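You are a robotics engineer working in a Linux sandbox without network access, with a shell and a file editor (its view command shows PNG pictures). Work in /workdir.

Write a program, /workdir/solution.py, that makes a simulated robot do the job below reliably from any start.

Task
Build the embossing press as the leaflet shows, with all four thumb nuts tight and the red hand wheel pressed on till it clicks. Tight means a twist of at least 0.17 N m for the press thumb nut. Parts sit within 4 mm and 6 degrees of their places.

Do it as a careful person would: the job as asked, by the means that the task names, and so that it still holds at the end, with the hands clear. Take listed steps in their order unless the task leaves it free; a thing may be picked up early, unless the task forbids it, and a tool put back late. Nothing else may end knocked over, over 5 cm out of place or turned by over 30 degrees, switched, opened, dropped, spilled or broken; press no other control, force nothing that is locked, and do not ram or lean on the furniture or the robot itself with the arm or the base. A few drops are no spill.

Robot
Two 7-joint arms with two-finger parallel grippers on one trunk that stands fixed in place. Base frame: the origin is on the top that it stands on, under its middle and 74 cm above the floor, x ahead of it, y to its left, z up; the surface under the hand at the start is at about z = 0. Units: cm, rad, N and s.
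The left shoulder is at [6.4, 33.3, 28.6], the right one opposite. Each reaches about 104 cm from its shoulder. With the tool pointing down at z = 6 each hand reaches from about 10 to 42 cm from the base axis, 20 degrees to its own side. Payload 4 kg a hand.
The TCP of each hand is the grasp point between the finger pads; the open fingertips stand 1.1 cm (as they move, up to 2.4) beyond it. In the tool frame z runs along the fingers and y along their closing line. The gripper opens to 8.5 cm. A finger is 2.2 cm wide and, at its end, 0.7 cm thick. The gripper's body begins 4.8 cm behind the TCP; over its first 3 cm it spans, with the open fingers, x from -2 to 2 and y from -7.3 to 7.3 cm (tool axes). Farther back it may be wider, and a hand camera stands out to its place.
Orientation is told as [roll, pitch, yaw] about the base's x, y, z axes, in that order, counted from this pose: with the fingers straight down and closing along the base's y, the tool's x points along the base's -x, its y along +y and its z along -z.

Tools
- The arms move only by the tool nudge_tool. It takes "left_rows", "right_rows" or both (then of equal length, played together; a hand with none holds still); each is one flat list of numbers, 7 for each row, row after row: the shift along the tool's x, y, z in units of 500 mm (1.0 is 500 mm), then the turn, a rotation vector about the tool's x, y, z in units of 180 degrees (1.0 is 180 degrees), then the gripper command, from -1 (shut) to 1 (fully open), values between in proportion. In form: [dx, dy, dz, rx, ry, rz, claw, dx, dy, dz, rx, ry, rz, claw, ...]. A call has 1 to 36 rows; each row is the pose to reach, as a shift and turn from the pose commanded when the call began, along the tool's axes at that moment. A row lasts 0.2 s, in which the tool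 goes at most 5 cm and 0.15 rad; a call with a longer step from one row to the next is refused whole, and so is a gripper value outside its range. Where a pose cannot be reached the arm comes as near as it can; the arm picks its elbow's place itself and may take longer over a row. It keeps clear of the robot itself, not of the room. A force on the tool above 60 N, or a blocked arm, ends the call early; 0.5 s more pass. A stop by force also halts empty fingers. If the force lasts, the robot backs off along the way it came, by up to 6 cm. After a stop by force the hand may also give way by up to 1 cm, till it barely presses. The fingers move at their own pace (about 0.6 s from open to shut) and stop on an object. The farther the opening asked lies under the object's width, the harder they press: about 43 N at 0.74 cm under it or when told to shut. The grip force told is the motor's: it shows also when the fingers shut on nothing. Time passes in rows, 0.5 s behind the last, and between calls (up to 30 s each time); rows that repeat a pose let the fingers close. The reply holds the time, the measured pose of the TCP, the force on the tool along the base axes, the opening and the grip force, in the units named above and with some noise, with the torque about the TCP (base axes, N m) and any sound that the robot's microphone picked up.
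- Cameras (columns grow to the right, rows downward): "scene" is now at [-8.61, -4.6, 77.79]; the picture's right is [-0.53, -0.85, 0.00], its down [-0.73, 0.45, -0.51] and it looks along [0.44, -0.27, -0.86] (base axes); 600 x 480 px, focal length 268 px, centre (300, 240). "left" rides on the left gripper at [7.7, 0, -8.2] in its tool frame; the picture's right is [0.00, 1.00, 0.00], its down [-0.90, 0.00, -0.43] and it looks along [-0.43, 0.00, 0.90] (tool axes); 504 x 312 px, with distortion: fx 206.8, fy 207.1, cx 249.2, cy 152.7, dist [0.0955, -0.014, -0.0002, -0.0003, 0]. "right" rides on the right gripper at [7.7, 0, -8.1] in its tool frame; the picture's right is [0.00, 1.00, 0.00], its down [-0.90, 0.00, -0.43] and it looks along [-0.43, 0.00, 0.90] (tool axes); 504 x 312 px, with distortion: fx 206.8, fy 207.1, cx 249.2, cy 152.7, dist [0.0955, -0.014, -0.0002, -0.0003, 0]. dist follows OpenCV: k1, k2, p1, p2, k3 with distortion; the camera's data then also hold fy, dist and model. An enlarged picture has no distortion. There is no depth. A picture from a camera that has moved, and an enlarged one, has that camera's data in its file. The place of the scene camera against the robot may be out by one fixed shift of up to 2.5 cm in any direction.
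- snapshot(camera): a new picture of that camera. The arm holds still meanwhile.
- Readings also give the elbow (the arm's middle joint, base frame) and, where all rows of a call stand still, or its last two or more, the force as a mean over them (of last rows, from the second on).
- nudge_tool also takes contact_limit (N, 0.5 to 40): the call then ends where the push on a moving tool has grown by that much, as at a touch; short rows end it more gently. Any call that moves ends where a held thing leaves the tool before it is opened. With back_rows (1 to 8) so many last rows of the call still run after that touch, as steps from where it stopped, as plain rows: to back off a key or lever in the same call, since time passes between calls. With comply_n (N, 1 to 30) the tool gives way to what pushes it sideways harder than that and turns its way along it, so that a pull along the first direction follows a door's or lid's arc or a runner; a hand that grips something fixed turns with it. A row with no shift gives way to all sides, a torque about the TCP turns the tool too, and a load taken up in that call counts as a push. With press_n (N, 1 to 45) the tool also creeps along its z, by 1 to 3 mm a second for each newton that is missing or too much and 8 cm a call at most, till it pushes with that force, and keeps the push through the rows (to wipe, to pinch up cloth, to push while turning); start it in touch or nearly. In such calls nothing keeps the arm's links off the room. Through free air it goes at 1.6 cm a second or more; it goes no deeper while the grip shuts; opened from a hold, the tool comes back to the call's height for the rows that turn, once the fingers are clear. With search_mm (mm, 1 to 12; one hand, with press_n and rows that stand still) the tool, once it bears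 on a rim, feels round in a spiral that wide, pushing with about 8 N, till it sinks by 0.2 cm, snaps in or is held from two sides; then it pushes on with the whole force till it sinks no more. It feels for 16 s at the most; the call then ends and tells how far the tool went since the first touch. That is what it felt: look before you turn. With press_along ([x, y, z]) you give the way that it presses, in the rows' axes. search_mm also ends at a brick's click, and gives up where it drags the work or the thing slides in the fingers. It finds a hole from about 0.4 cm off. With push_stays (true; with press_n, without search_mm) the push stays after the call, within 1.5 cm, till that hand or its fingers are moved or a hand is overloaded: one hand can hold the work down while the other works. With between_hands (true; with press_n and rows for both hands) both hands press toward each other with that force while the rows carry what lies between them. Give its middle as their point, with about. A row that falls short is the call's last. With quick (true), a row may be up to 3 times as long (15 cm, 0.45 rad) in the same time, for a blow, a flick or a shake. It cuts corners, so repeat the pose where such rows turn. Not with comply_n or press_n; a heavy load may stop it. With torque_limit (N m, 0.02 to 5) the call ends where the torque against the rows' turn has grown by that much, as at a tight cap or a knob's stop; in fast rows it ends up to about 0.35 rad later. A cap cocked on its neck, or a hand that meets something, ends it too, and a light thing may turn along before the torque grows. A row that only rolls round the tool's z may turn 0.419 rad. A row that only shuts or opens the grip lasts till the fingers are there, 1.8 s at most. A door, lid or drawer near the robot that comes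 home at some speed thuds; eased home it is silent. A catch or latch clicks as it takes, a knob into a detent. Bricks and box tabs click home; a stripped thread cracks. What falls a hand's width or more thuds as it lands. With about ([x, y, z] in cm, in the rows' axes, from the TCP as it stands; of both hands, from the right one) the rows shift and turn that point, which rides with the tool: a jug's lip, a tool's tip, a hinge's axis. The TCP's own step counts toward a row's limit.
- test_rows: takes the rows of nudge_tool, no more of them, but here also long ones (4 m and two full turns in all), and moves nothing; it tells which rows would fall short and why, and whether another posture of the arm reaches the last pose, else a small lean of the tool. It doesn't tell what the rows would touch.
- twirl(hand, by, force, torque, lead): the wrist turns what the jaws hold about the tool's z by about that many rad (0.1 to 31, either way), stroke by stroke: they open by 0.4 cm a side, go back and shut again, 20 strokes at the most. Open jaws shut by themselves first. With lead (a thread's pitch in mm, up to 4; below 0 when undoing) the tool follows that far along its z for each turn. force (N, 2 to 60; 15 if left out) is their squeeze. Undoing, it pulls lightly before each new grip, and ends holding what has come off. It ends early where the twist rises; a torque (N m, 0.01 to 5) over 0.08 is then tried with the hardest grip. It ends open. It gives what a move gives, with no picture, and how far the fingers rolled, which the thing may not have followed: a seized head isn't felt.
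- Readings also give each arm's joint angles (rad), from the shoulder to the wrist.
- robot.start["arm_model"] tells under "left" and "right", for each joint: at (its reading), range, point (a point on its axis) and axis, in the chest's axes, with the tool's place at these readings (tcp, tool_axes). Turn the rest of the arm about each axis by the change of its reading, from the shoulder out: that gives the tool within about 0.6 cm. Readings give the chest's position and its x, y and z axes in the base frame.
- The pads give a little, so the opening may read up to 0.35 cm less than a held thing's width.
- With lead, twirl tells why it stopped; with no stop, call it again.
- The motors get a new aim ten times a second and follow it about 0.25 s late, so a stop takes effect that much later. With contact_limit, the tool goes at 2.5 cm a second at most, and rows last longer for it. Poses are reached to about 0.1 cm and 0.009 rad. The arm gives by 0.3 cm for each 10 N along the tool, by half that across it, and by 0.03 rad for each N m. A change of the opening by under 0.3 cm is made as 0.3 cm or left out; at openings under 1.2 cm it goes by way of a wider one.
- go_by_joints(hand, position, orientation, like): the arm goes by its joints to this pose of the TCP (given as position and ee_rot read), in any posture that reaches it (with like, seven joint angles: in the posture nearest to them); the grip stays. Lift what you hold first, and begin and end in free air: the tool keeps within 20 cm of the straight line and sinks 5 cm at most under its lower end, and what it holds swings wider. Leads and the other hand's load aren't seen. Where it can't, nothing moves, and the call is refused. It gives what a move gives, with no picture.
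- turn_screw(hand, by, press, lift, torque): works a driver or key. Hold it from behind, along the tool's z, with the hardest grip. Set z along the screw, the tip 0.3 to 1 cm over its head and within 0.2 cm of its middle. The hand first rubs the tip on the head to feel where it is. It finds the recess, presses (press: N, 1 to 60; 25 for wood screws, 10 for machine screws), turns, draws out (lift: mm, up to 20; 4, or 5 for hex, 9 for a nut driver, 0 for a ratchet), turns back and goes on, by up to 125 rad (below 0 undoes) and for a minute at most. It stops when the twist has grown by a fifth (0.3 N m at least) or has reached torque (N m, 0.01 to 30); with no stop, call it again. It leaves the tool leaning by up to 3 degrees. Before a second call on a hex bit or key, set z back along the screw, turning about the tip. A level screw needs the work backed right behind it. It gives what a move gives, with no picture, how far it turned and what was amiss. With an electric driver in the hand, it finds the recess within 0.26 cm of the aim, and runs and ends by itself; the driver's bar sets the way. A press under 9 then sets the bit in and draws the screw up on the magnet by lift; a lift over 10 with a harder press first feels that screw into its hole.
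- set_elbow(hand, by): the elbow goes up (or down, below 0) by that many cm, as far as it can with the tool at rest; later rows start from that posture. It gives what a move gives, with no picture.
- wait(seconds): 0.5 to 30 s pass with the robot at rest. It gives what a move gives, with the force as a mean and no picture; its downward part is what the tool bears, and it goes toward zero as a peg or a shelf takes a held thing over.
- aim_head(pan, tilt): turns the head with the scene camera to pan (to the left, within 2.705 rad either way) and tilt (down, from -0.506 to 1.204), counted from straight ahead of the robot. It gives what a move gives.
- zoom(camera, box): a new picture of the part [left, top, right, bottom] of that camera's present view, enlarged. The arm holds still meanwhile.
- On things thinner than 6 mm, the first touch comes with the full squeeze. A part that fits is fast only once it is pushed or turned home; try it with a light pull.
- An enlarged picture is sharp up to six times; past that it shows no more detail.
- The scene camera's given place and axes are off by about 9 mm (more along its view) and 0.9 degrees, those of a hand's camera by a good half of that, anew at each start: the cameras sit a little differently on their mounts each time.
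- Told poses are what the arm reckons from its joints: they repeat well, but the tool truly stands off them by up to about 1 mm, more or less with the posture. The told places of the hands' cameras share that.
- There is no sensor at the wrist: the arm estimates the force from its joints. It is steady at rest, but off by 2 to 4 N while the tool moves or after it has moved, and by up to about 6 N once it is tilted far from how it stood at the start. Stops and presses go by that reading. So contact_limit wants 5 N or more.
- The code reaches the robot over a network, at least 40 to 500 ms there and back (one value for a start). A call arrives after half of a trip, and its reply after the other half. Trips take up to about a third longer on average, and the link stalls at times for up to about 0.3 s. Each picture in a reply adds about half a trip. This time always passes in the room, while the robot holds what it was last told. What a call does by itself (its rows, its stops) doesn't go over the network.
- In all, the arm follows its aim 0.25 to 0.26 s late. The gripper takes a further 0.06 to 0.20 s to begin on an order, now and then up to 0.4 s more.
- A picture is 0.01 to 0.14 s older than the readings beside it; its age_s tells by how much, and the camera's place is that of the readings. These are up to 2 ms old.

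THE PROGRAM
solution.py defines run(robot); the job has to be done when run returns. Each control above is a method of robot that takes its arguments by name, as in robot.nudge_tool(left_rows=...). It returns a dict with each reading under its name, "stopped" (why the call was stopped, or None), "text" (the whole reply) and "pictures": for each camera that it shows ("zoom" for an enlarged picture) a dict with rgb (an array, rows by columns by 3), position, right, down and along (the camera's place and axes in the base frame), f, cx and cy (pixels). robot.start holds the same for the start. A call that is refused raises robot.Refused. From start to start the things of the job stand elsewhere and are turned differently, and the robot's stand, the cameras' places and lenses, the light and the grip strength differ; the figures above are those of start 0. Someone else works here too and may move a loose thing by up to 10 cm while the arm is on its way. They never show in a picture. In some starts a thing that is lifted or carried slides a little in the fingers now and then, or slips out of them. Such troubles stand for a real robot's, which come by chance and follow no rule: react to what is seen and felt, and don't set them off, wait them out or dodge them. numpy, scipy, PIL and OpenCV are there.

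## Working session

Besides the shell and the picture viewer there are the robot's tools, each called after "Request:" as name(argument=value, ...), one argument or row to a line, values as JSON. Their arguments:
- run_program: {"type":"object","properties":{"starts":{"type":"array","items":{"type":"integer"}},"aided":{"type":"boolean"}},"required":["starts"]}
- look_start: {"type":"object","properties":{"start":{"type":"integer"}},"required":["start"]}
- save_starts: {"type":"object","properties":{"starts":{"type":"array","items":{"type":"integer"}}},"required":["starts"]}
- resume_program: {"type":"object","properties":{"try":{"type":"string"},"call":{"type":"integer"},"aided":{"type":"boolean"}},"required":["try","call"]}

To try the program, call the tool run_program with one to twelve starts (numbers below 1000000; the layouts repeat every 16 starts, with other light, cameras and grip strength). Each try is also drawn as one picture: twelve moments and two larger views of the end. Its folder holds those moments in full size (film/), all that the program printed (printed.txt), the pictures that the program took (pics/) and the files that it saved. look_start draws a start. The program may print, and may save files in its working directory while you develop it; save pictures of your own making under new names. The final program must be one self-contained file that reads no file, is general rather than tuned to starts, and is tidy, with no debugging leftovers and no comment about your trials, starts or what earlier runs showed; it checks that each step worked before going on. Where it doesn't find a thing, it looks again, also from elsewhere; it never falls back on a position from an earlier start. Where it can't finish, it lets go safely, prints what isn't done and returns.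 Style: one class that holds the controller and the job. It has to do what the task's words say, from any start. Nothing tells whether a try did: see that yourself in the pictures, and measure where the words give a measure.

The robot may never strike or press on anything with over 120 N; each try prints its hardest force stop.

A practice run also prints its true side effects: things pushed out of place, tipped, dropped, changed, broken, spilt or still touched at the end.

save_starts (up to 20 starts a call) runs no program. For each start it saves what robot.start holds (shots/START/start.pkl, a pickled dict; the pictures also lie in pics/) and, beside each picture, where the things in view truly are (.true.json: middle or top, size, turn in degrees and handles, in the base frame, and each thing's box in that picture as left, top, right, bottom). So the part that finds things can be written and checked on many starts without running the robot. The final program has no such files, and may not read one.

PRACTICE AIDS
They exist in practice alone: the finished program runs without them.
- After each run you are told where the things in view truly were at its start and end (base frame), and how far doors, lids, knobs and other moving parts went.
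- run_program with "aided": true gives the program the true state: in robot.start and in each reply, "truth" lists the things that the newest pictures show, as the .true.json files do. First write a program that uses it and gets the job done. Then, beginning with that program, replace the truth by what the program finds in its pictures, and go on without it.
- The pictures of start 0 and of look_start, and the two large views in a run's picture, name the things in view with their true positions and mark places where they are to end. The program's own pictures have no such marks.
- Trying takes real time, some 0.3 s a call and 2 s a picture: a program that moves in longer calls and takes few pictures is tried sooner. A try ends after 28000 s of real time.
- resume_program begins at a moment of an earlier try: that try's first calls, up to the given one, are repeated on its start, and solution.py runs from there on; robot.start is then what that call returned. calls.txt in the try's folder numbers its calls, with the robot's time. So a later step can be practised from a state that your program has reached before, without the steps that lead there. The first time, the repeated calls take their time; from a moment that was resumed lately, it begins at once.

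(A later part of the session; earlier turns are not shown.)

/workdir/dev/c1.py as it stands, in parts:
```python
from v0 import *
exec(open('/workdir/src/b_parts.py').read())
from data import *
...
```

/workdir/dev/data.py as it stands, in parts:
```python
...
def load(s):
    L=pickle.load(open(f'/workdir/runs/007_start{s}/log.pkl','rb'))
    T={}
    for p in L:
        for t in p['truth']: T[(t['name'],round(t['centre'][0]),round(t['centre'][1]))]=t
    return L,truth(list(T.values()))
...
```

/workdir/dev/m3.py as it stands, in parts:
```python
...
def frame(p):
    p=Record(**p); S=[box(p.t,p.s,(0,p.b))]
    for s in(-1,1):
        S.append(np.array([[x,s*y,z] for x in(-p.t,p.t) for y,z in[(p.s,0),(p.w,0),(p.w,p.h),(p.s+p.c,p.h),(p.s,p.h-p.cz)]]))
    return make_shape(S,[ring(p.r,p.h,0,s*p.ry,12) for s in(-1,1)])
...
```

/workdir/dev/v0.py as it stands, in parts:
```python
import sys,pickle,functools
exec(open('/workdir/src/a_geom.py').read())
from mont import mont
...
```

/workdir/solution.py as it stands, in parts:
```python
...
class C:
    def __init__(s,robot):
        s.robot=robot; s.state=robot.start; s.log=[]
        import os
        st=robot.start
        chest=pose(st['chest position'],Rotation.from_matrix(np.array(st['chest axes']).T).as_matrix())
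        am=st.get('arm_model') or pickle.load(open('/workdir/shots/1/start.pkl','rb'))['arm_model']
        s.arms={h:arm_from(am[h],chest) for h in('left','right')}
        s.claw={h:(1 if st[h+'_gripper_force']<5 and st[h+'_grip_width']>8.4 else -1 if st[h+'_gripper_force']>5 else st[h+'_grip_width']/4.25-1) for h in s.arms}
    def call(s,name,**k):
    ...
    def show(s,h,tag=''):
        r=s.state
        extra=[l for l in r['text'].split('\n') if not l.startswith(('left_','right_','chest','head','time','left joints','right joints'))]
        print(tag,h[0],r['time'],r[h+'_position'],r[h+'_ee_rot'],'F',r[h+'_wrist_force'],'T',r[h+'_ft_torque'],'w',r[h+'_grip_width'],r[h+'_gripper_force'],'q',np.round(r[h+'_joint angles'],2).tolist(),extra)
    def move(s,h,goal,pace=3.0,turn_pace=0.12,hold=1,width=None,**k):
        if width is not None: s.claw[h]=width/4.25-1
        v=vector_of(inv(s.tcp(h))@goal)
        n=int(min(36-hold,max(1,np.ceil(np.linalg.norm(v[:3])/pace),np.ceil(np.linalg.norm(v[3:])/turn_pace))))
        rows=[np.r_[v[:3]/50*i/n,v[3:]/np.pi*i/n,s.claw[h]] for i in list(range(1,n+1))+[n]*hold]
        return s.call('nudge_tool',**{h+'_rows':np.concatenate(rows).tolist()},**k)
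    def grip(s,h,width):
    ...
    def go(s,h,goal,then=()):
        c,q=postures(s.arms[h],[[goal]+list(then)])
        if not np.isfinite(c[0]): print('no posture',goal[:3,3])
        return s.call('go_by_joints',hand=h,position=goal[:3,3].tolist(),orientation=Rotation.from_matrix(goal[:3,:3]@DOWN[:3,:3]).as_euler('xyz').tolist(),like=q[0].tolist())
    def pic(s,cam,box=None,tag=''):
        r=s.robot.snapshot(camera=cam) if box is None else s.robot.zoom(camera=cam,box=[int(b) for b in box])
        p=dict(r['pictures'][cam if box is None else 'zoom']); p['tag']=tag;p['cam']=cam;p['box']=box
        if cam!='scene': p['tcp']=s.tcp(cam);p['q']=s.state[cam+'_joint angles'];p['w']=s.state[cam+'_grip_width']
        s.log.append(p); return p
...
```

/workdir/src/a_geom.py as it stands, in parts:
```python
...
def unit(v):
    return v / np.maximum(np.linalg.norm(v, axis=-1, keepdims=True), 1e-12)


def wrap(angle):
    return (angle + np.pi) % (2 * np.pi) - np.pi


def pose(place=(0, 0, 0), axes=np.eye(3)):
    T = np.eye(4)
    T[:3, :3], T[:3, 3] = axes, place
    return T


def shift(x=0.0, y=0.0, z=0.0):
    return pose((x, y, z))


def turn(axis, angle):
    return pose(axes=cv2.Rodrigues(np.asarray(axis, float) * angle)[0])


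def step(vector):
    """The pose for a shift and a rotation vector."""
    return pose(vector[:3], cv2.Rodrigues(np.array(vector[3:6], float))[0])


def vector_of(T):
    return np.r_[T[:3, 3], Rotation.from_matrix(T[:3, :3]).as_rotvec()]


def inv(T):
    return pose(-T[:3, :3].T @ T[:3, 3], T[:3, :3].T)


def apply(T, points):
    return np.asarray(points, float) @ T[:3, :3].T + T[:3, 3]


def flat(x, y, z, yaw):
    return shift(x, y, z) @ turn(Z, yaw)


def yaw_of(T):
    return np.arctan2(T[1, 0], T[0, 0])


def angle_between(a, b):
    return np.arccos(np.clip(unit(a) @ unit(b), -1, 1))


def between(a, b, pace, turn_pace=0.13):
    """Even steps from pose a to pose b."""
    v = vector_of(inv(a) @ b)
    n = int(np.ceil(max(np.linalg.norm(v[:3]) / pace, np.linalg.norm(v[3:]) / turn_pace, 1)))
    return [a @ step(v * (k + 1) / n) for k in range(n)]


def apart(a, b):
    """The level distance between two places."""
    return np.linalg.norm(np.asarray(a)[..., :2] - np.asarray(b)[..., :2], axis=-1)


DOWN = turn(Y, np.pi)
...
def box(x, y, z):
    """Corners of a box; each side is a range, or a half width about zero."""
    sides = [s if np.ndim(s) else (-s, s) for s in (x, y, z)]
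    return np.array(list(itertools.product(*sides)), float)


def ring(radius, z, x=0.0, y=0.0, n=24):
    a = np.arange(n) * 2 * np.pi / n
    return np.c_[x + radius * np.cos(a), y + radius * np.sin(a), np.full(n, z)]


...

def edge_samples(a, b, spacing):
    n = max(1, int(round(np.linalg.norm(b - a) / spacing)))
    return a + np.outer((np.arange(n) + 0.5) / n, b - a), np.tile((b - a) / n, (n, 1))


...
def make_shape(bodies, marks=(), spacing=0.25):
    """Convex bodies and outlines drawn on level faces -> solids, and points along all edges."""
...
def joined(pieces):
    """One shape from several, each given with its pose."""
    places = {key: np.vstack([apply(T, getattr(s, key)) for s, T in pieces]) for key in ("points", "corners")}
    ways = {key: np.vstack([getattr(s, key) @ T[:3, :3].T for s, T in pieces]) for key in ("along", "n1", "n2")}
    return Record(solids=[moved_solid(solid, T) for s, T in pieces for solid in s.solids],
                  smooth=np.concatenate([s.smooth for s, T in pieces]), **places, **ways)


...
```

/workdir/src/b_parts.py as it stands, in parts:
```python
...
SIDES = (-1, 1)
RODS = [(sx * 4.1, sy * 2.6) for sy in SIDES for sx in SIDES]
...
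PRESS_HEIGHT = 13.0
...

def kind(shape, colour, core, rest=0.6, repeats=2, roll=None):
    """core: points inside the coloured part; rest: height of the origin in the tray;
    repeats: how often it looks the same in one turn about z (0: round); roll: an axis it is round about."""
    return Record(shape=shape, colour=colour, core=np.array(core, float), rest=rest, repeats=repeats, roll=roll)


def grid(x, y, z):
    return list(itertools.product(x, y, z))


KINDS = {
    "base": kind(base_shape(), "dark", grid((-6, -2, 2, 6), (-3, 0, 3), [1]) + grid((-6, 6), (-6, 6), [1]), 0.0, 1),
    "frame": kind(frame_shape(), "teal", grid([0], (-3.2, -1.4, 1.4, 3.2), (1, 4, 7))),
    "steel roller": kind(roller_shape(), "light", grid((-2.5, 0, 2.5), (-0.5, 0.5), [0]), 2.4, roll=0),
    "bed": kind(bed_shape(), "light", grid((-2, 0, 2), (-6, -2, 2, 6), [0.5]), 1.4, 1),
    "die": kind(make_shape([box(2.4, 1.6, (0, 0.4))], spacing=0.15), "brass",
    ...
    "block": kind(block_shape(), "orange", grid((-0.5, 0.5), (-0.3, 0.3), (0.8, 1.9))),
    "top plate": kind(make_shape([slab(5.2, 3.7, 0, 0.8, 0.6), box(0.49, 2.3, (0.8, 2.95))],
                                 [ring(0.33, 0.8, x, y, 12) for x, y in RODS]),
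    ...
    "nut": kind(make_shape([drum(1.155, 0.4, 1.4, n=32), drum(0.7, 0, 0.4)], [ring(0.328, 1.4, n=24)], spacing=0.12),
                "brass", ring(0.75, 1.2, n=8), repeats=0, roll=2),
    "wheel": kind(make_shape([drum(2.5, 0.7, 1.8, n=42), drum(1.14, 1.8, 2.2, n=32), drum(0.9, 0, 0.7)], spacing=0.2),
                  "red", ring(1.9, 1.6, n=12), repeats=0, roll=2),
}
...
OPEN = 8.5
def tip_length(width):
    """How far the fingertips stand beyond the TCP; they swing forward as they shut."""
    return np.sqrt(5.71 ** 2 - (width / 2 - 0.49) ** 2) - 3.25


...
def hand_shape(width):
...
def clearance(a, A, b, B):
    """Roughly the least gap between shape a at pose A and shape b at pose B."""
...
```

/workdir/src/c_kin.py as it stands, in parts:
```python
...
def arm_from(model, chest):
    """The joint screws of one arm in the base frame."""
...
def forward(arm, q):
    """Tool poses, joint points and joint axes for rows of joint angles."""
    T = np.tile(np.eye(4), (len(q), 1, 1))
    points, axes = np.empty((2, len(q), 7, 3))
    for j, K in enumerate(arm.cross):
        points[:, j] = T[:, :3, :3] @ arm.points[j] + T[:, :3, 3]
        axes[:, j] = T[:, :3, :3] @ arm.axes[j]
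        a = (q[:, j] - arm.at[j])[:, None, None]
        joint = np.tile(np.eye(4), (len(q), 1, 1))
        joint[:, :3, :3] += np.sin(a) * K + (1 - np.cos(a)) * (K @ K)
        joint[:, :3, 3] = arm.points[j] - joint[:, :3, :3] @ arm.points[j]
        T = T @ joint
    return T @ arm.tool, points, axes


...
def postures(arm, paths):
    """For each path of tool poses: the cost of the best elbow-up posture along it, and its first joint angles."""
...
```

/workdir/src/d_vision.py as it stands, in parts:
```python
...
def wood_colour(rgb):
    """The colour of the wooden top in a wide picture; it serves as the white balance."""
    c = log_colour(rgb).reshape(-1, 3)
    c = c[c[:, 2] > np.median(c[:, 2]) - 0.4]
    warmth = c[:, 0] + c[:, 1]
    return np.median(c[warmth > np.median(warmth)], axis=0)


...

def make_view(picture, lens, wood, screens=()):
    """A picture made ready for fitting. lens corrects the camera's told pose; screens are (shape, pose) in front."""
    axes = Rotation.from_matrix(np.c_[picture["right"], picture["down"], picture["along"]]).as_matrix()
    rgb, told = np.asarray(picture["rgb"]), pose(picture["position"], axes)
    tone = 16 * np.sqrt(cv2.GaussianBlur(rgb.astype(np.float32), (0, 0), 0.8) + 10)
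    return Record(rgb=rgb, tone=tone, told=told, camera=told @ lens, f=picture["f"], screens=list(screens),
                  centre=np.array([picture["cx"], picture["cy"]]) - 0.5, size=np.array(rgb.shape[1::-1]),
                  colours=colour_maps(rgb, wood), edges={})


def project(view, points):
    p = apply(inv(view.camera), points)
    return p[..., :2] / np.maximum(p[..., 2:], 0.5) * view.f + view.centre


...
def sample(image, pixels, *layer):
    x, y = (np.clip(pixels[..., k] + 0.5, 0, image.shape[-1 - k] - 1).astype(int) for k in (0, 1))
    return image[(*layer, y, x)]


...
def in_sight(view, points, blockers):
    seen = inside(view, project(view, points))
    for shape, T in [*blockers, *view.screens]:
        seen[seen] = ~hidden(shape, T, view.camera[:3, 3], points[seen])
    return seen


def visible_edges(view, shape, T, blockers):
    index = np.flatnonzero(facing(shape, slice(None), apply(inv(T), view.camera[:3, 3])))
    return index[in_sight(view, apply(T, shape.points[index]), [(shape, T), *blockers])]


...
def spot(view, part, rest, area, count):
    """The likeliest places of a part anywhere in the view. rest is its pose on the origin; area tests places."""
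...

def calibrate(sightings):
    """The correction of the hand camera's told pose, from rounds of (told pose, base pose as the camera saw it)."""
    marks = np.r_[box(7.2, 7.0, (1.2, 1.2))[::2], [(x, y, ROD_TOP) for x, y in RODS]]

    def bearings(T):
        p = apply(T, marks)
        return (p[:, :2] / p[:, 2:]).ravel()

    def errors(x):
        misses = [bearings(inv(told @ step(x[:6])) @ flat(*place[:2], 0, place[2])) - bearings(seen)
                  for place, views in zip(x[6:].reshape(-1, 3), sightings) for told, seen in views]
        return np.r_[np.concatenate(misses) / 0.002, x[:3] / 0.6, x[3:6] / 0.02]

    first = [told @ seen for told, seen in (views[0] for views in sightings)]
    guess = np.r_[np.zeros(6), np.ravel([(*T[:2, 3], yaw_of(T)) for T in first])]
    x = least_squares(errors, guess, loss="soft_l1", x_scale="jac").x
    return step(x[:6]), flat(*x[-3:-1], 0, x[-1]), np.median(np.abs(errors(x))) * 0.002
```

```bash
cd /workdir; cat > src/e_steps.py <<'E'


# ---------------------------------------------------------------- how each part is held and where it goes

QUARTER = np.pi / 2
ALL_ROUND = np.arange(12) * np.pi / 6


def grip(width, level, tips, yaws, places=((0, 0),), tilts=(0.0,), play=1.2):
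    """Tool poses in the part's frame. The pads close across width at the height level, the fingertips reach down
    to tips, and the jaws come with play to spare."""
    poses = []
    for place, yaw, tilt in itertools.product(places, yaws, tilts):
        axes = (turn(Z, yaw) @ turn(Y, tilt) @ DOWN)[:3, :3]
        bite = (level - tips - 1.1 * abs(np.sin(tilt))) / np.cos(tilt)
        poses.append(pose((*place, level) + axes[:, 2] * (bite - tip_length(width)), axes))
    return Record(width=width, opening=min(OPEN, width + play), poses=poses)


ALONG_X, ALONG_Y, LEANS = (-QUARTER, QUARTER), (0, np.pi), (0, -0.2, 0.2, -0.4, 0.4)
GRIPS = {
    "base": grip(6.6, 3.8, 2.2, ALONG_X, [(0, -5.1), (0, 5.1)], (*LEANS, -0.6, 0.6), play=2),
    "frame": grip(7.2, 7.7, 6.6, ALONG_Y, tilts=LEANS),
    "steel roller": grip(3.0, 0, -0.9, ALONG_Y, tilts=LEANS[:3]),
    "bed": grip(5.6, 0.5, 0.1, ALONG_X, [(0, 6.6)], LEANS[:3], play=0.9),
    "die": grip(4.8, 0.25, 0.1, ALONG_X, [(0, -0.35), (0, 0.35)], play=0.9),
    "drive roller": grip(3.0, 0, -0.9, ALONG_Y, tilts=LEANS[:3]),
    "block": grip(2.1, 1.7, 1.15, ALONG_X, tilts=LEANS[:3]),
    "top plate": grip(0.98, 2.1, 1.05, ALONG_X, tilts=(*LEANS, -0.6, 0.6), play=1.6),
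    "nut": grip(2.35, 0.9, 0.35, ALL_ROUND),
    "wheel": grip(5.1, 1.25, 0.12, ALL_ROUND, tilts=(-np.pi / 4, np.pi / 4)),
}


def seat(name, T, entry):
    """A part's place in the press. It goes in along its own -z and first meets the press entry cm before home."""
    return Record(name=name, pose=T, entry=entry)


SEATS = [*(seat("frame", shift(s * 4.1, 0, 1.2), 11.4) for s in SIDES),
         seat("steel roller", shift(z=3.1), 7.5),
         seat("bed", shift(z=4.62), 0.6),
         seat("die", shift(0, -5.05, 5.22), 0.4),
         seat("drive roller", shift(z=7.12), 3.5),
         *(seat("block", shift(s * 4.1, 0, 7.72), 2.3) for s in SIDES),
         seat("top plate", shift(z=10.0), 2.6),
         *(seat("nut", shift(*RODS[k], 10.8), 1.8) for k in (0, 3, 1, 2)),
         seat("wheel", shift(5.6, 0, 7.12) @ turn(Y, QUARTER), 1.8)]
NEEDED = {name: max(1, sum(s.name == name for s in SEATS)) for name in KINDS}


def twins(name, T):
    """The poses in which a part looks the same as at T."""
    repeats = KINDS[name].repeats or 12
    return [T @ turn(Z, 2 * np.pi * k / repeats) for k in range(repeats)]


def middle_of(thing):
    return apply(thing.pose, KINDS[thing.name].core.mean(axis=0))


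def corners_of(thing):
    return apply(thing.pose, KINDS[thing.name].shape.corners)


def covers(a, b):
    """Whether the middle of thing b lies within the outline of thing a."""
    corners, p = KINDS[a.name].shape.corners, apply(inv(a.pose), middle_of(b))
    return np.all((p > corners.min(axis=0) - (1, 1, 9)) & (p < corners.max(axis=0) + (1, 1, 9)))
E
cat > src/f_job.py <<'E'


# ---------------------------------------------------------------- the controller and the job

HANDS = ("left", "right")
ROW_UNITS = np.array([50, 50, 50, np.pi, np.pi, np.pi])
SAFE_HEIGHT = 19.0


class PressBuilder:
    """Finds the kit with a hand camera and builds the press step by step."""

    def __init__(self, robot):
        self.robot, self.state = robot, robot.start
        chest = pose(self.state["chest position"], Rotation.from_matrix(np.transpose(self.state["chest axes"])).as_matrix())
        self.arms = {hand: arm_from(self.state["arm_model"][hand], chest) for hand in HANDS}
        self.opening = {hand: OPEN for hand in HANDS}
        scene = self.state["pictures"]["scene"]
        self.middle = scene["position"] - scene["along"] * scene["position"][2] / scene["along"][2]
        self.hand, self.helper = sorted(HANDS, key=lambda hand: apart(self.arms[hand].foot, self.middle))
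        self.arm = self.arms[self.hand]
        first = self.state["pictures"][self.hand]
        self.optics = Record(f=first["f"], centre=np.array([first["cx"], first["cy"]]), dist=first["dist"],
                             size=np.array(first["rgb"].shape[1::-1]), mount=inv(self.tool()) @ camera_pose(first))
        self.lens, self.wood, self.rounds = np.eye(4), None, []
        self.things, self.press, self.held = [], None, None
        self.todo = list(SEATS)

    # ------------------------------------------------------------ moving

    def order(self, name, **arguments):
        self.state = getattr(self.robot, name)(**arguments)
        return self.state["stopped"]

    def reading(self, name, hand=None):
        return np.array(self.state[f"{hand or self.hand}_{name}"], float)

    def tool(self, hand=None):
        axes = Rotation.from_euler("xyz", self.reading("ee_rot", hand)).as_matrix()
        return pose(self.reading("position", hand), axes) @ DOWN

    def follow(self, poses, hand=None, **options):
        """Plays tool poses as rows; tells why it stopped early, if it did."""
        hand = hand or self.hand
        start, claw = self.tool(hand), 2 * self.opening[hand] / OPEN - 1
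        while poses:
            steps = [vector_of(inv(start) @ T) for T in poses[:36]]
            rows = [np.r_[v / ROW_UNITS, claw] for v in itertools.takewhile(lambda v: v[3:] @ v[3:] < 8, steps)]
            stopped = self.order("nudge_tool", **{f"{hand}_rows": np.ravel(rows).tolist()}, **options)
            if stopped:
                return stopped
            start, poses = poses[len(rows) - 1], poses[len(rows):]
        return None

    def move(self, goal, pace=3.0, hand=None, **options):
        return self.follow(between(self.tool(hand), goal, pace) + [goal], hand, **options)

    def settle(self, goal, pace=1.0):
        """Moves in free air, and corrects what is left over."""
        for _ in range(3):
            self.move(goal, pace)
            miss = vector_of(inv(self.tool()) @ goal)
            if np.linalg.norm(miss[:3]) < 0.025 and np.linalg.norm(miss[3:]) < 0.003:
                break

    def jaws(self, opening, hand=None):
        self.opening[hand or self.hand] = opening
        return self.follow([self.tool(hand)], hand)

    def rise(self, height, hand=None):
        here = self.tool(hand)
        if here[2, 3] < height - 0.3:
            self.move(shift(z=height - here[2, 3]) @ here, hand=hand)

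    def safe_height(self):
        if not self.held:
            return SAFE_HEIGHT
        hang = -apply(self.held.in_hand, KINDS[self.held.name].shape.corners) @ self.tool()[2, :3]
        return max(SAFE_HEIGHT, PRESS_HEIGHT + 2.5 + hang.max())

    def travel(self, goal, then=(), hand=None):
        """Goes up and over everything to a pose, in a posture that also suits the poses that follow."""
        hand = hand or self.hand
        height = self.safe_height() if hand == self.hand else SAFE_HEIGHT
        above = shift(z=max(0, height - goal[2, 3])) @ goal
        cost, joints = postures(self.arms[hand], [[above, goal, *then]])
        if np.isinf(cost[0]):
            raise RuntimeError("a pose is out of reach")
        self.rise(height, hand)
        self.order("go_by_joints", hand=hand, position=above[:3, 3].tolist(), like=joints[0].tolist(),
                   orientation=Rotation.from_matrix((above @ DOWN)[:3, :3]).as_euler("xyz").tolist())
        return self.move(goal, hand=hand)

    # ------------------------------------------------------------ seeing

    def look(self, points):
        """A picture from the working hand, enlarged to hold the points."""
        optics = self.optics
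        p = apply(inv(self.tool() @ optics.mount @ self.lens), points)
        xy = p[:, :2] / np.maximum(p[:, 2:], 0.5)
        r2 = np.minimum((xy ** 2).sum(axis=1, keepdims=True), 2.5)
        pixels = xy * (1 + optics.dist[0] * r2 + optics.dist[1] * r2 ** 2) * optics.f + optics.centre
        low, high = np.clip([pixels.min(axis=0) - 8, pixels.max(axis=0) + 8], 0, optics.size)
        half = optics.size / 2 * max(0.2, *(high - low) / optics.size)
        middle = np.clip((low + high) / 2, half, optics.size - half)
        reply = self.robot.zoom(camera=self.hand, box=np.rint([*middle - half, *middle + half]).astype(int).tolist())
        picture = reply["pictures"]["zoom"]
        if self.wood is None:
            self.wood = wood_colour(picture["rgb"])
        fingers = hand_shape(round(min(OPEN, float(self.reading("grip_width"))), 1))
        view = make_view(picture, self.lens, self.wood, [(fingers, self.tool())])
        view.tool = view.told @ inv(optics.mount)
        return view

    def look_at(self, target, distance, radius):
        """Brings the camera over a place and takes a picture that wide around it."""
        eye = self.optics.mount
        axes = [(turn(Z, yaw) @ turn(Y, 0.445 - lean) @ DOWN)[:3, :3] for lean in (0.1, 0.3, 0.55) for yaw in ALL_ROUND]
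        poses = [pose(target - R @ (eye[:3, 3] + distance * eye[:3, 2]), R) for R in axes]
        cost, joints = postures(self.arm, [[T] for T in poses])
        cost += 0.2 * np.abs(joints - self.reading("joint angles")).max(axis=1) + np.repeat([0, 0.2, 1], len(ALL_ROUND))
        if np.isinf(cost.min()):
            return None
        self.travel(poses[cost.argmin()])
        return self.look(target + ring(radius, 0))

    def around(self, place, leave_out=(), reach=22):
        """The shapes and poses of the things near a place."""
        return [(KINDS[t.name].shape, t.pose) for t in self.things
                if apart(middle_of(t), place) < reach and not any(t is other for other in leave_out)]

    def in_work_area(self, places):
        return (apart(places, self.arm.foot) > 9) & (apart(places, self.middle) < 65) & (places[:, 0] > 5)

    def note(self, view, names):
        """Spots parts of these kinds in a view and keeps the likeliest sightings that do not overlap."""
        seen = [t for t in self.things if t.name in names and not t.seat]
        kept = [t for t in self.things if not any(t is other for other in seen)]
        for name in names:
            part = KINDS[name]
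            for fit in spot(view, part, shift(z=part.rest), self.in_work_area, NEEDED[name] + 2):
                seen.append(Record(name=name, pose=fit.pose, score=fit.score / part.sure, seat=None))
        for thing in sorted(seen, key=lambda t: -t.score + 0.3 * (t.name == "nut")):
            if (thing.score > 0.7 and sum(t.name == thing.name for t in kept) < NEEDED[thing.name]
                    and not any(covers(t, thing) or covers(thing, t) for t in kept)):
                kept.append(thing)
        self.things = kept

    def missing(self, names):
        return [name for name in names if sum(t.name == name for t in self.things) < NEEDED[name]]

    def survey(self, names, first):
        """Looks over the table, from the first places on, until all parts of these kinds have been seen."""
        foot = self.arm.foot * (1, 1, 0)
        bearing = np.arctan2(*(self.middle - foot)[1::-1])
        sweep = [foot + turn(Z, bearing + a)[:3, 0] * r for r in (33, 55) for a in (0, -0.8, 0.8, -1.4, 1.4)]
        for k, target in enumerate([*first, *sweep]):
            wanted = names if k < len(first) else self.missing(names)
            view = self.look_at(target * (1, 1, 0), 40, 20) if wanted else None
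            if view:
                self.note(view, wanted)

    def find_base(self):
        """Finds the base from high up; gives that wide view."""
        view = self.look_at(self.middle, 45, 60)
        self.note(view, ["base"])
        self.survey(["base"], [])
        if self.missing(["base"]):
            raise RuntimeError("the base was not found")
        self.press = next(t for t in self.things if t.name == "base")
        self.press.seat = seat("base", np.eye(4), 0)
        return view

    def set_press(self, T):
        for thing in self.things:
            if thing.seat:
                thing.pose = T @ thing.seat.pose

    def calibrate(self):
        """Circles the camera over the base: that gives the camera's true mounting, and the base's pose."""
        base, foot = KINDS["base"], self.arm.foot
        out = unit((self.press.pose[:3, 3] - foot) * (1, 1, 0))
        spot_ = foot + out * max(23, apart(self.press.pose[:3, 3], foot))
        T, views, label = self.press.pose, [], 0.0
        for roll, aside in ((-2.2, 0), (-0.75, 0), (0.75, 0), (2.2, 0), (0.3, 7), (-0.3, -7)):
            x, y, _ = spot_ + aside * np.cross(Z, out)
            self.travel(flat(x, y, 24, np.arctan2(out[1], out[0]) + np.pi + roll) @ DOWN)
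            view = self.look(apply(T @ shift(z=-0.5), box(8.2, 8, (0, 0))).tolist() + apply(T, [(*r, 14) for r in RODS]).tolist())
            turns = (0,) if views else (0, QUARTER)
            fit = max((fit_pose([view], base, T @ turn(Z, a), (1, 1, 0.6, 0.02, 0.02, 0.06)) for a in turns),
                      key=lambda fit: fit.score)
            fit = fit_pose([view], base, fit.pose, (0.5, 0.5, 0.5, 0.03, 0.03, 0.03), search=False)
            if fit.score > 0.75 * base.sure:
                views.append((view.told, inv(view.camera) @ fit.pose))
                label += label_contrast(view, fit.pose)
                T = flat(*fit.pose[:2, 3], 0, yaw_of(fit.pose))
        if len(views) < 4:
            return False
        self.rounds.append(views)
        self.lens, T, error = calibrate(self.rounds)
        self.set_press(T @ turn(Z, np.pi * (label < 0)))
        self.trace("calibrated", vector_of(self.lens), error, label)
        return True

    def recheck(self, thing):
        """A close look at a loose thing from where the hand is; tells whether it is there."""
        part = KINDS[thing.name]
        view = self.look(corners_of(thing)[:, None].reshape(-1, 3) + 0 if False else padded(corners_of(thing), 1.2))
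        blockers = self.around(middle_of(thing), [thing])
        turns = {"base": [0]}.get(thing.name, np.arange(4 // (part.repeats or 4)) * QUARTER)
        fit = max((fit_pose([view], part, thing.pose @ turn(Z, a), (0.7, 0.7, 0, 0, 0, 0.1 * (part.repeats > 0)),
                            blockers=blockers) for a in turns), key=lambda fit: fit.score)
        self.trace("recheck", thing.name, fit.score, vector_of(inv(thing.pose) @ fit.pose))
        if fit.score < 0.7 * part.sure:
            return False
        thing.pose = fit.pose
        return True

    # ------------------------------------------------------------ taking and placing

    def plan(self, thing, ends, back):
        """Chooses how to hold a thing, so that it can be taken and brought through one of the lists of poses."""
        grips = GRIPS[thing.name]
        picks = [thing.pose @ G for G in grips.poses]
        pick_cost, _ = postures(self.arm, [[T @ shift(z=-back), T, shift(z=4) @ T] for T in picks])
        end_cost, _ = postures(self.arm, [[T @ G for T in path] for G in grips.poses for path in ends])
        lean = np.array([1 + T[2, 2] for T in picks])
        cost = (pick_cost + 10 * lean)[:, None] + end_cost.reshape(len(picks), -1)
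        fingers = hand_shape(round(grips.opening, 1))
        near = self.around(middle_of(thing), [thing])
        built = [(KINDS[t.name].shape, t.pose) for t in self.things if t.seat and t is not thing]
        room = functools.cache(lambda i: min([clearance(fingers, picks[i], *other) for other in near], default=5))
        best = (np.inf, None, None)
        for i, j in zip(*np.unravel_index(np.argsort(cost, axis=None), cost.shape)):
            if cost[i, j] >= best[0]:
                break
            gap = min([room(i)] + [clearance(fingers, ends[j][-1] @ grips.poses[i], *other) for other in built
                                   if other[0] is not KINDS["bed"].shape or thing.name != "die"])
            total = cost[i, j] + 8 * max(0, 0.4 - gap) + 20 * (gap <= 0)
            if total < best[0]:
                best = (total, grips.poses[i], ends[j])
        self.trace("plan", thing.name, best[0])
        if best[1] is None:
            raise RuntimeError(f"the {thing.name} is out of reach")
        return best[1:]

    def take(self, thing, ends):
        """Looks closely at a thing and grips it. Gives the chosen list of poses, or None if it did not work."""
        grips, back = GRIPS[thing.name], 16 if thing.name == "base" else 9
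        for _ in range(3):
            G, path = self.plan(thing, ends(), back)
            expected = thing.pose
            self.opening[self.hand] = OPEN
            self.travel(expected @ G @ shift(z=-back), [expected @ G])
            if not self.recheck(thing):
                return None
            change = vector_of(inv(expected) @ thing.pose)
            if np.linalg.norm(change[:3]) < 1.0 and abs(change[5]) < 0.2:
                break
        goal = thing.pose @ G
        self.opening[self.hand] = grips.opening
        self.settle(goal @ shift(z=-(back - 3 if thing.name == "base" else 4.5)), pace=2)
        stopped = self.move(goal, pace=0.5, contact_limit=8)
        if not stopped:
            self.settle(goal)
            self.jaws(0)
        self.trace("grip", stopped, self.reading("grip_width"), vector_of(inv(goal) @ self.tool()))
        if stopped or abs(self.reading("grip_width") - grips.width) > 0.45:
            self.jaws(grips.opening)
            self.move(goal @ shift(z=-back))
            return None
        thing.in_hand, self.held = inv(self.tool()) @ thing.pose, thing
        return path

    def let_go(self, away=None):
        thing, self.held = self.held, None
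        self.jaws(GRIPS[thing.name].opening)
        self.move((shift(z=6) if away is None else away) @ self.tool())

    def observe(self):
        """Measures, in one picture, how the held part sits in the fingers and where the press stands."""
        thing, part = self.held, KINDS[self.held.name]
        firm = [t for t in self.things if t.seat and t.name in ("base", "frame", "top plate")]
        rest = [(KINDS[t.name].shape, t.pose) for t in self.things if t.seat and not any(t is f for f in firm)]
        press = Record(shape=joined([(KINDS[t.name].shape, t.seat.pose) for t in firm]), colour="dark",
                       core=KINDS["base"].core)
        thing.pose = self.tool() @ thing.in_hand
        view = self.look(np.r_[padded(corners_of(thing), 0.5), padded(corners_of(self.press), 0.5)])
        pads = view.tool @ shift(z=tip_length(GRIPS[thing.name].width) - 0.6)
        fit = fit_pose([view], part, view.tool @ thing.in_hand, (0.2, 0.05, 0.2, 0.005, 0.04, 0.005), pads,
                       [(press.shape, self.press.pose), *rest])
        thing.pose, thing.in_hand = fit.pose, inv(view.tool) @ fit.pose
        stand = fit_pose([view], press, self.press.pose, (0.25, 0.25, 0.05, 0.002, 0.002, 0.02),
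                         self.press.pose @ shift(z=10), [(part.shape, thing.pose), *rest])
        self.trace("observe", fit.score, fit.step, stand.support, stand.step)
        self.set_press(upright(stand.pose, 10))
        return fit.score > 0.5 * part.sure and stand.support > 0.5

    def tool_for(self, place, height):
        """The tool pose that holds the part this high over its seat."""
        return self.press.pose @ place @ shift(z=height) @ inv(self.held.in_hand)

    def height_over(self, place):
        return (inv(self.press.pose @ place) @ self.tool() @ self.held.in_hand)[2, 3]

    def fit_part(self, target):
        """Takes one part and builds it in."""
        name = target.name
        top = max(target.entry + 1.2, PRESS_HEIGHT + 1 - target.pose[2, 3] - KINDS[name].shape.corners[:, 2].min())

        def ends():
            return [[T @ shift(z=top), T] for T in twins(name, self.press.pose @ target.pose)]

        loose = [t for t in self.things if t.name == name and not t.seat]
        thing = min(loose, key=lambda t: apart(middle_of(t), self.press.pose[:3, 3]))
        path = self.take(thing, ends)
        if path is None:
            raise RuntimeError("no grip")
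        place = inv(self.press.pose) @ path[-1]
        self.move(shift(z=3) @ self.tool(), pace=1)
        self.travel(self.tool_for(place, top), [self.tool_for(place, 0)])
        self.observe()
        if top > target.entry + 2:
            self.settle(self.tool_for(place, target.entry + 0.8))
            self.observe()
        self.settle(self.tool_for(place, target.entry + 0.3))
        stopped = self.move(self.tool_for(place, max(-0.3, target.entry - 1.5)), pace=0.15, contact_limit=7)
        self.trace("entered", stopped, self.height_over(place), self.reading("wrist_force"))
        if not stopped and self.height_over(place) > 0.2:
            stopped = self.move(self.tool_for(place, -0.3), pace=0.35, contact_limit=12)
            self.trace("lowered", stopped, self.height_over(place), self.reading("wrist_force"))
        if name == "nut":
            for _ in range(2):
                self.order("twirl", hand=self.hand, by=31, force=15, torque=0.25, lead=1.0)
                self.trace("twirl", self.height_over(place), self.state["text"])
        elif self.height_over(place) > 0.25:
            raise RuntimeError(f"the {name} did not go home")
        thing.seat = seat(name, place, target.entry)
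        self.set_press(self.press.pose)
        self.let_go()

    # ------------------------------------------------------------ the job

    def choose_station(self, view):
        """A free place between the parts where the hand can work straight down, the wheel's side facing away
        from the helping arm."""
        foot, here = self.arm.foot * (1, 1, 0), self.press.pose[:3, 3]
        ground = np.array(grid(np.arange(-26, 26, 0.5), np.arange(-26, 26, 0.5), [0.6])) + here * (1, 1, 0)
        seen = in_sight(view, ground, [(make_shape([box(8.2, 8, (0, 14))]), self.press.pose)])
        bare = cv2.blur(view.colours["wood"], (5, 5))
        taken = ground[seen & (sample(bare, project(view, ground)) < 0.2)]
        places = np.array(grid(np.arange(-18, 18.5), np.arange(-18, 18.5), [0])) + here * (1, 1, 0)
        room = np.array([apart(taken, p).min(initial=99) for p in places])
        hull = ConvexHull(np.vstack([corners_of(t) for t in self.things])[:, :2]).equations
        outside = np.maximum((places[:, :2] @ hull[:, :2].T + hull[:, 2]).max(axis=1), 0)
        cost = (3 * np.maximum(12.5 - room, 0) + 2 * np.maximum(30 - apart(places, foot), 0) + outside
                + 0.1 * apart(places, here))
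        best = places[cost.argmin()]
        side = np.cross(Z, best - foot)
        side *= np.sign(side @ (best - self.arms[self.helper].foot))
        self.trace("station", best, room[cost.argmin()], outside[cost.argmin()], apart(best, foot))
        return flat(*best, np.arctan2(side[1], side[0]))

    def slide_base(self, station):
        """Slides the base over the table by one of its walls, turning it in stages."""
        for _ in range(4):
            T = self.press.pose
            angle = wrap(yaw_of(station) - yaw_of(T))
            if apart(T[:3, 3], station[:3, 3]) < 1.5 and abs(angle) < 0.15:
                return

            def ends(share):
                T = self.press.pose
                return [[flat(*T[:3, 3] + (station - T)[:3, 3] * min(1, 2 * s), yaw_of(T) + share * angle * s)
                         for s in np.linspace(0, 1, 7)]]

            for share in (1, 0.6, 0.3, 0):
                try:
                    self.plan(self.press, ends(share), 16)
                    break
                except RuntimeError:
                    continue
            self.trace("slide", angle, share)
            path = self.take(self.press, lambda: ends(share))
            if path is None:
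                raise RuntimeError("no grip on the base")
            poses = [self.tool()] + [shift(z=0.1) @ T @ inv(self.press.in_hand) for T in path[1:]]
            stopped = self.follow([T for a, b in itertools.pairwise(poses) for T in between(a, b, 0.8, 0.06)])
            T = self.tool() @ self.press.in_hand
            self.trace("slid", stopped, vector_of(inv(path[-1]) @ T), self.reading("wrist_force"))
            self.set_press(flat(*T[:2, 3], 0, yaw_of(T)))
            self.held = None
            self.jaws(OPEN)
            self.move(self.tool() @ shift(z=-13))

    def prepare(self):
        """Clears the other arm away, finds everything, and puts the base where the work is done."""
        for hand in HANDS:
            self.rise(30, hand)
        foot = self.arms[self.helper].foot
        self.travel(flat(foot[0] + 35, foot[1], 32, QUARTER) @ DOWN, hand=self.helper)
        wide = self.find_base()
        self.calibrate()
        wide = self.look_at(self.press.pose[:3, 3], 45, 40)
        names = list(KINDS)[1:]
        self.note(wide, ["frame", "block", "top plate", "wheel"])
        groups = [[middle_of(t) for t in self.things if t.name in group]
                  for group in (("frame", "block"), ("top plate", "wheel"))]
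        self.things = [self.press]
        self.survey(names, [np.mean(group, axis=0) for group in groups if group])
        self.trace("things", self.missing(names), [(t.name, round(float(t.score), 2)) for t in self.things])
        self.checkpoint("surveyed")
        self.slide_base(self.choose_station(wide))
        self.calibrate()

    def build(self):
        if not self.press:
            self.prepare()
        while self.todo:
            self.checkpoint(self.todo[0].name)
            self.fit_part(self.todo[0])
            self.todo.pop(0)


def run(robot):
    PressBuilder(robot).build()
E
python3 - <<'E'
s=open('/workdir/src/d_vision.py').read()
s=s.replace('''def make_view(picture''','''def camera_pose(picture):
    axes = Rotation.from_matrix(np.c_[picture["right"], picture["down"], picture["along"]]).as_matrix()
    return pose(picture["position"], axes)


def make_view(picture''')
s=s.replace('''    axes = Rotation.from_matrix(np.c_[picture["right"], picture["down"], picture["along"]]).as_matrix()
    rgb, told = np.asarray(picture["rgb"]), pose(picture["position"], axes)
''','''    rgb, told = np.asarray(picture["rgb"]), camera_pose(picture)
''')
s=s.replace('''def calibrate(sightings):''','''def label_contrast(view, T):
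    """How much brighter the label's place is than the same place at the other end of a base at T."""
    front = np.array(grid(np.linspace(-3, 3, 7), (-5.9, -6.5), [1.2]))
    total = 0.0
    for sign in SIDES:
        points = apply(T, front * (1, sign, 1))
        points = points[in_sight(view, points, [(KINDS["base"].shape, T)])]
        light = [sample(view.tone[..., 1], project(view, p)) for p in (points, apply(T, KINDS["base"].core))]
        total += sign * (light[0] / np.median(light[1]) - 1).sum()
    return total


def calibrate(sightings):''')
open('/workdir/src/d_vision.py','w').write(s)
s=open('/workdir/src/a_geom.py').read()
s=s.replace('''def angle_between(a, b):''','''def upright(T, height):
    """The pose without its tilt; the point at that height on its z axis stays."""
    return flat(*apply(T, height * Z) - height * Z, yaw_of(T))


def angle_between(a, b):''')
s=s.replace('''def edge_samples(a, b, spacing):''','''def padded(points, margin):
    return (points[:, None] + margin * np.r_[np.eye(3), -np.eye(3)]).reshape(-1, 3)


def edge_samples(a, b, spacing):''')
open('/workdir/src/a_geom.py','w').write(s)
s=open('/workdir/src/b_parts.py').read()
s=s.replace("def kind(shape, colour, core, rest=0.6, repeats=2, roll=None):","def kind(shape, colour, core, rest=0.6, repeats=2, roll=None, sure=0.85):")
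s=s.replace("rest=rest, repeats=repeats, roll=roll)","rest=rest, repeats=repeats, roll=roll,\n                  sure=sure)")
s=s.replace('"brass", ring(0.75, 1.2, n=8), repeats=0, roll=2)','"brass", ring(0.75, 1.2, n=8), repeats=0, roll=2, sure=0.75)').replace('"red", ring(1.9, 1.6, n=12), repeats=0, roll=2)','"red", ring(1.9, 1.6, n=12), repeats=0, roll=2, sure=0.55)')
open('/workdir/src/b_parts.py','w').write(s)
s=open('/workdir/src/f_job.py').read()
s=s.replace("corners_of(thing)[:, None].reshape(-1, 3) + 0 if False else padded","padded")
open('/workdir/src/f_job.py','w').write(s)
E
cat > dev/harness.py <<'E'


# ================= development harness (not part of the final program)
import pickle, time, os, traceback
CONFIG = dict()
def _fmt(x):
    if isinstance(x, np.ndarray): return np.array2string(x.astype(float), precision=3, suppress_small=True, separator=' ', max_line_width=200)
    if isinstance(x, (float, np.floating)): return f'{x:.3f}'
    return str(x)
class Spy:
    def __init__(s, robot): s.r = robot; s.n = 0; s.start = robot.start; s.Refused = robot.Refused; s.t = 0; s.truth = {}; s.pics = []
    def __getattr__(s, name):
        f = getattr(s.r, name)
        def g(**k):
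            try: r = f(**k)
            except s.Refused as e:
                s.n += 1; print('   REFUSED', s.n, name, str(e)[:300]); raise
            s.n += 1
            if 'time' in r: s.t = r['time']
            extra = [l for l in r['text'].split('\n') if l.strip() and not l.startswith(('left_', 'right_', 'chest', 'head', 'time', 'left joints', 'right joints'))]
            if name not in ('zoom', 'snapshot') and (extra or r['stopped']): print('   #', s.n, name, '|', r['stopped'], '|', ' / '.join(extra)[:CONFIG.get('textlen', 330)])
            if name == 'zoom': s.pics.append(r['pictures']['zoom'])
            return r
        return g
_fit = fit_pose
_drawn = {}
def fit_pose(views, part, T, spread, about=None, blockers=(), search=True):
    f = _fit(views, part, T, spread, about, blockers, search)
    v = views[0]; name = next((k for k, p in KINDS.items() if p is part), 'press')
    _drawn.setdefault('views', {}).setdefault(SPY.n, (v, []))[1].append((name, part.shape, f, list(blockers)))
    return f
def _flush():
    for n, (v, fits) in _drawn.pop('views', {}).items():
        im = cv2.resize(v.rgb[..., ::-1], None, fx=2, fy=2, interpolation=cv2.INTER_CUBIC)
        im = (255 * (im / 255.) ** 0.8).astype(np.uint8)
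        best = {}
        for name, sh, f, bl in fits:
            key = (name, *np.round(f.pose[:2, 3] / 3)) if len(fits) > 6 else name
            if key not in best or f.score >= best[key][2].score - 0.03: best[key] = (name, sh, f, bl)
        for j, (name, sh, f, bl) in enumerate(best.values()):
            if len(fits) > 6 and f.score < 0.4: continue
            i = visible_edges(v, sh, f.pose, bl)
            for u in (project(v, apply(f.pose, sh.points[i])) + 0.5) * 2 - 0.5: cv2.circle(im, tuple((u * 16).round().astype(int)), 12, (255, 0, 255) if name != 'press' else (0, 255, 0), -1, cv2.LINE_AA, 4)
            u = project(v, f.pose[:3, 3]) * 2
            cv2.putText(im, f'{name} {f.score:.2f}', (3, 14 + 14 * j) if len(fits) <= 6 else tuple(u.astype(int)), 0, 0.5, (0, 255, 255), 1)
        cv2.imwrite(f'fit_{n:04d}.jpg', im, [1, 85])
class Dev(PressBuilder):
    def trace(s, *a): print(f'{s.robot.n:4d} {s.robot.t:6.1f}', *[_fmt(x) for x in a], flush=True)
    def look(s, *a, **k):
        _flush(); v = super().look(*a, **k)
        if CONFIG.get('keep'):
            pickle.dump(dict(picture=s.robot.pics[-1], lens=s.lens, wood=s.wood, tool=v.tool, w=float(s.reading('grip_width')), things=s.things, held=s.held, press=s.press), open(f'view_{s.robot.n:04d}.pkl', 'wb'))
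        s.robot.pics.clear()
        return v
    def checkpoint(s, tag):
        d = {k: v for k, v in s.__dict__.items() if k not in ('robot', 'state')}; d['todo'] = len(s.todo)
        pickle.dump(d, open(f'state_{s.robot.n:04d}.pkl', 'wb')); s.trace('=== checkpoint', tag, f'cpu {time.process_time():.0f}')
def run(robot):
    global SPY
    SPY = Spy(robot)
    if CONFIG.get('resume'):
        b = Dev.__new__(Dev); b.__dict__.update(pickle.load(open(CONFIG['resume'], 'rb'))); b.robot, b.state = SPY, robot.start
        b.todo = list(SEATS)[len(SEATS) - b.todo:]; SPY.n = int(CONFIG['resume'][-8:-4])
    else: b = Dev(SPY)
    try: (globals().get('experiment') or Dev.build)(b)
    except Exception: traceback.print_exc(file=__import__('sys').stdout)
    finally: _flush(); b.checkpoint('end')
E
cat > mk.sh <<'E'
#!/bin/bash
# usage: mk.sh ['CONFIG python'] [experiment file]
cd /workdir
cat src/a_geom.py src/b_parts.py src/c_kin.py src/d_vision.py src/e_steps.py src/f_job.py dev/harness.py > solution.py
echo "CONFIG.update($1)" >> solution.py
[ -n "$2" ] && cat $2 >> solution.py
python3 -c "import solution"
E
chmod +x mk.sh; ./mk.sh "keep=True"
```

```text
(no output)
```

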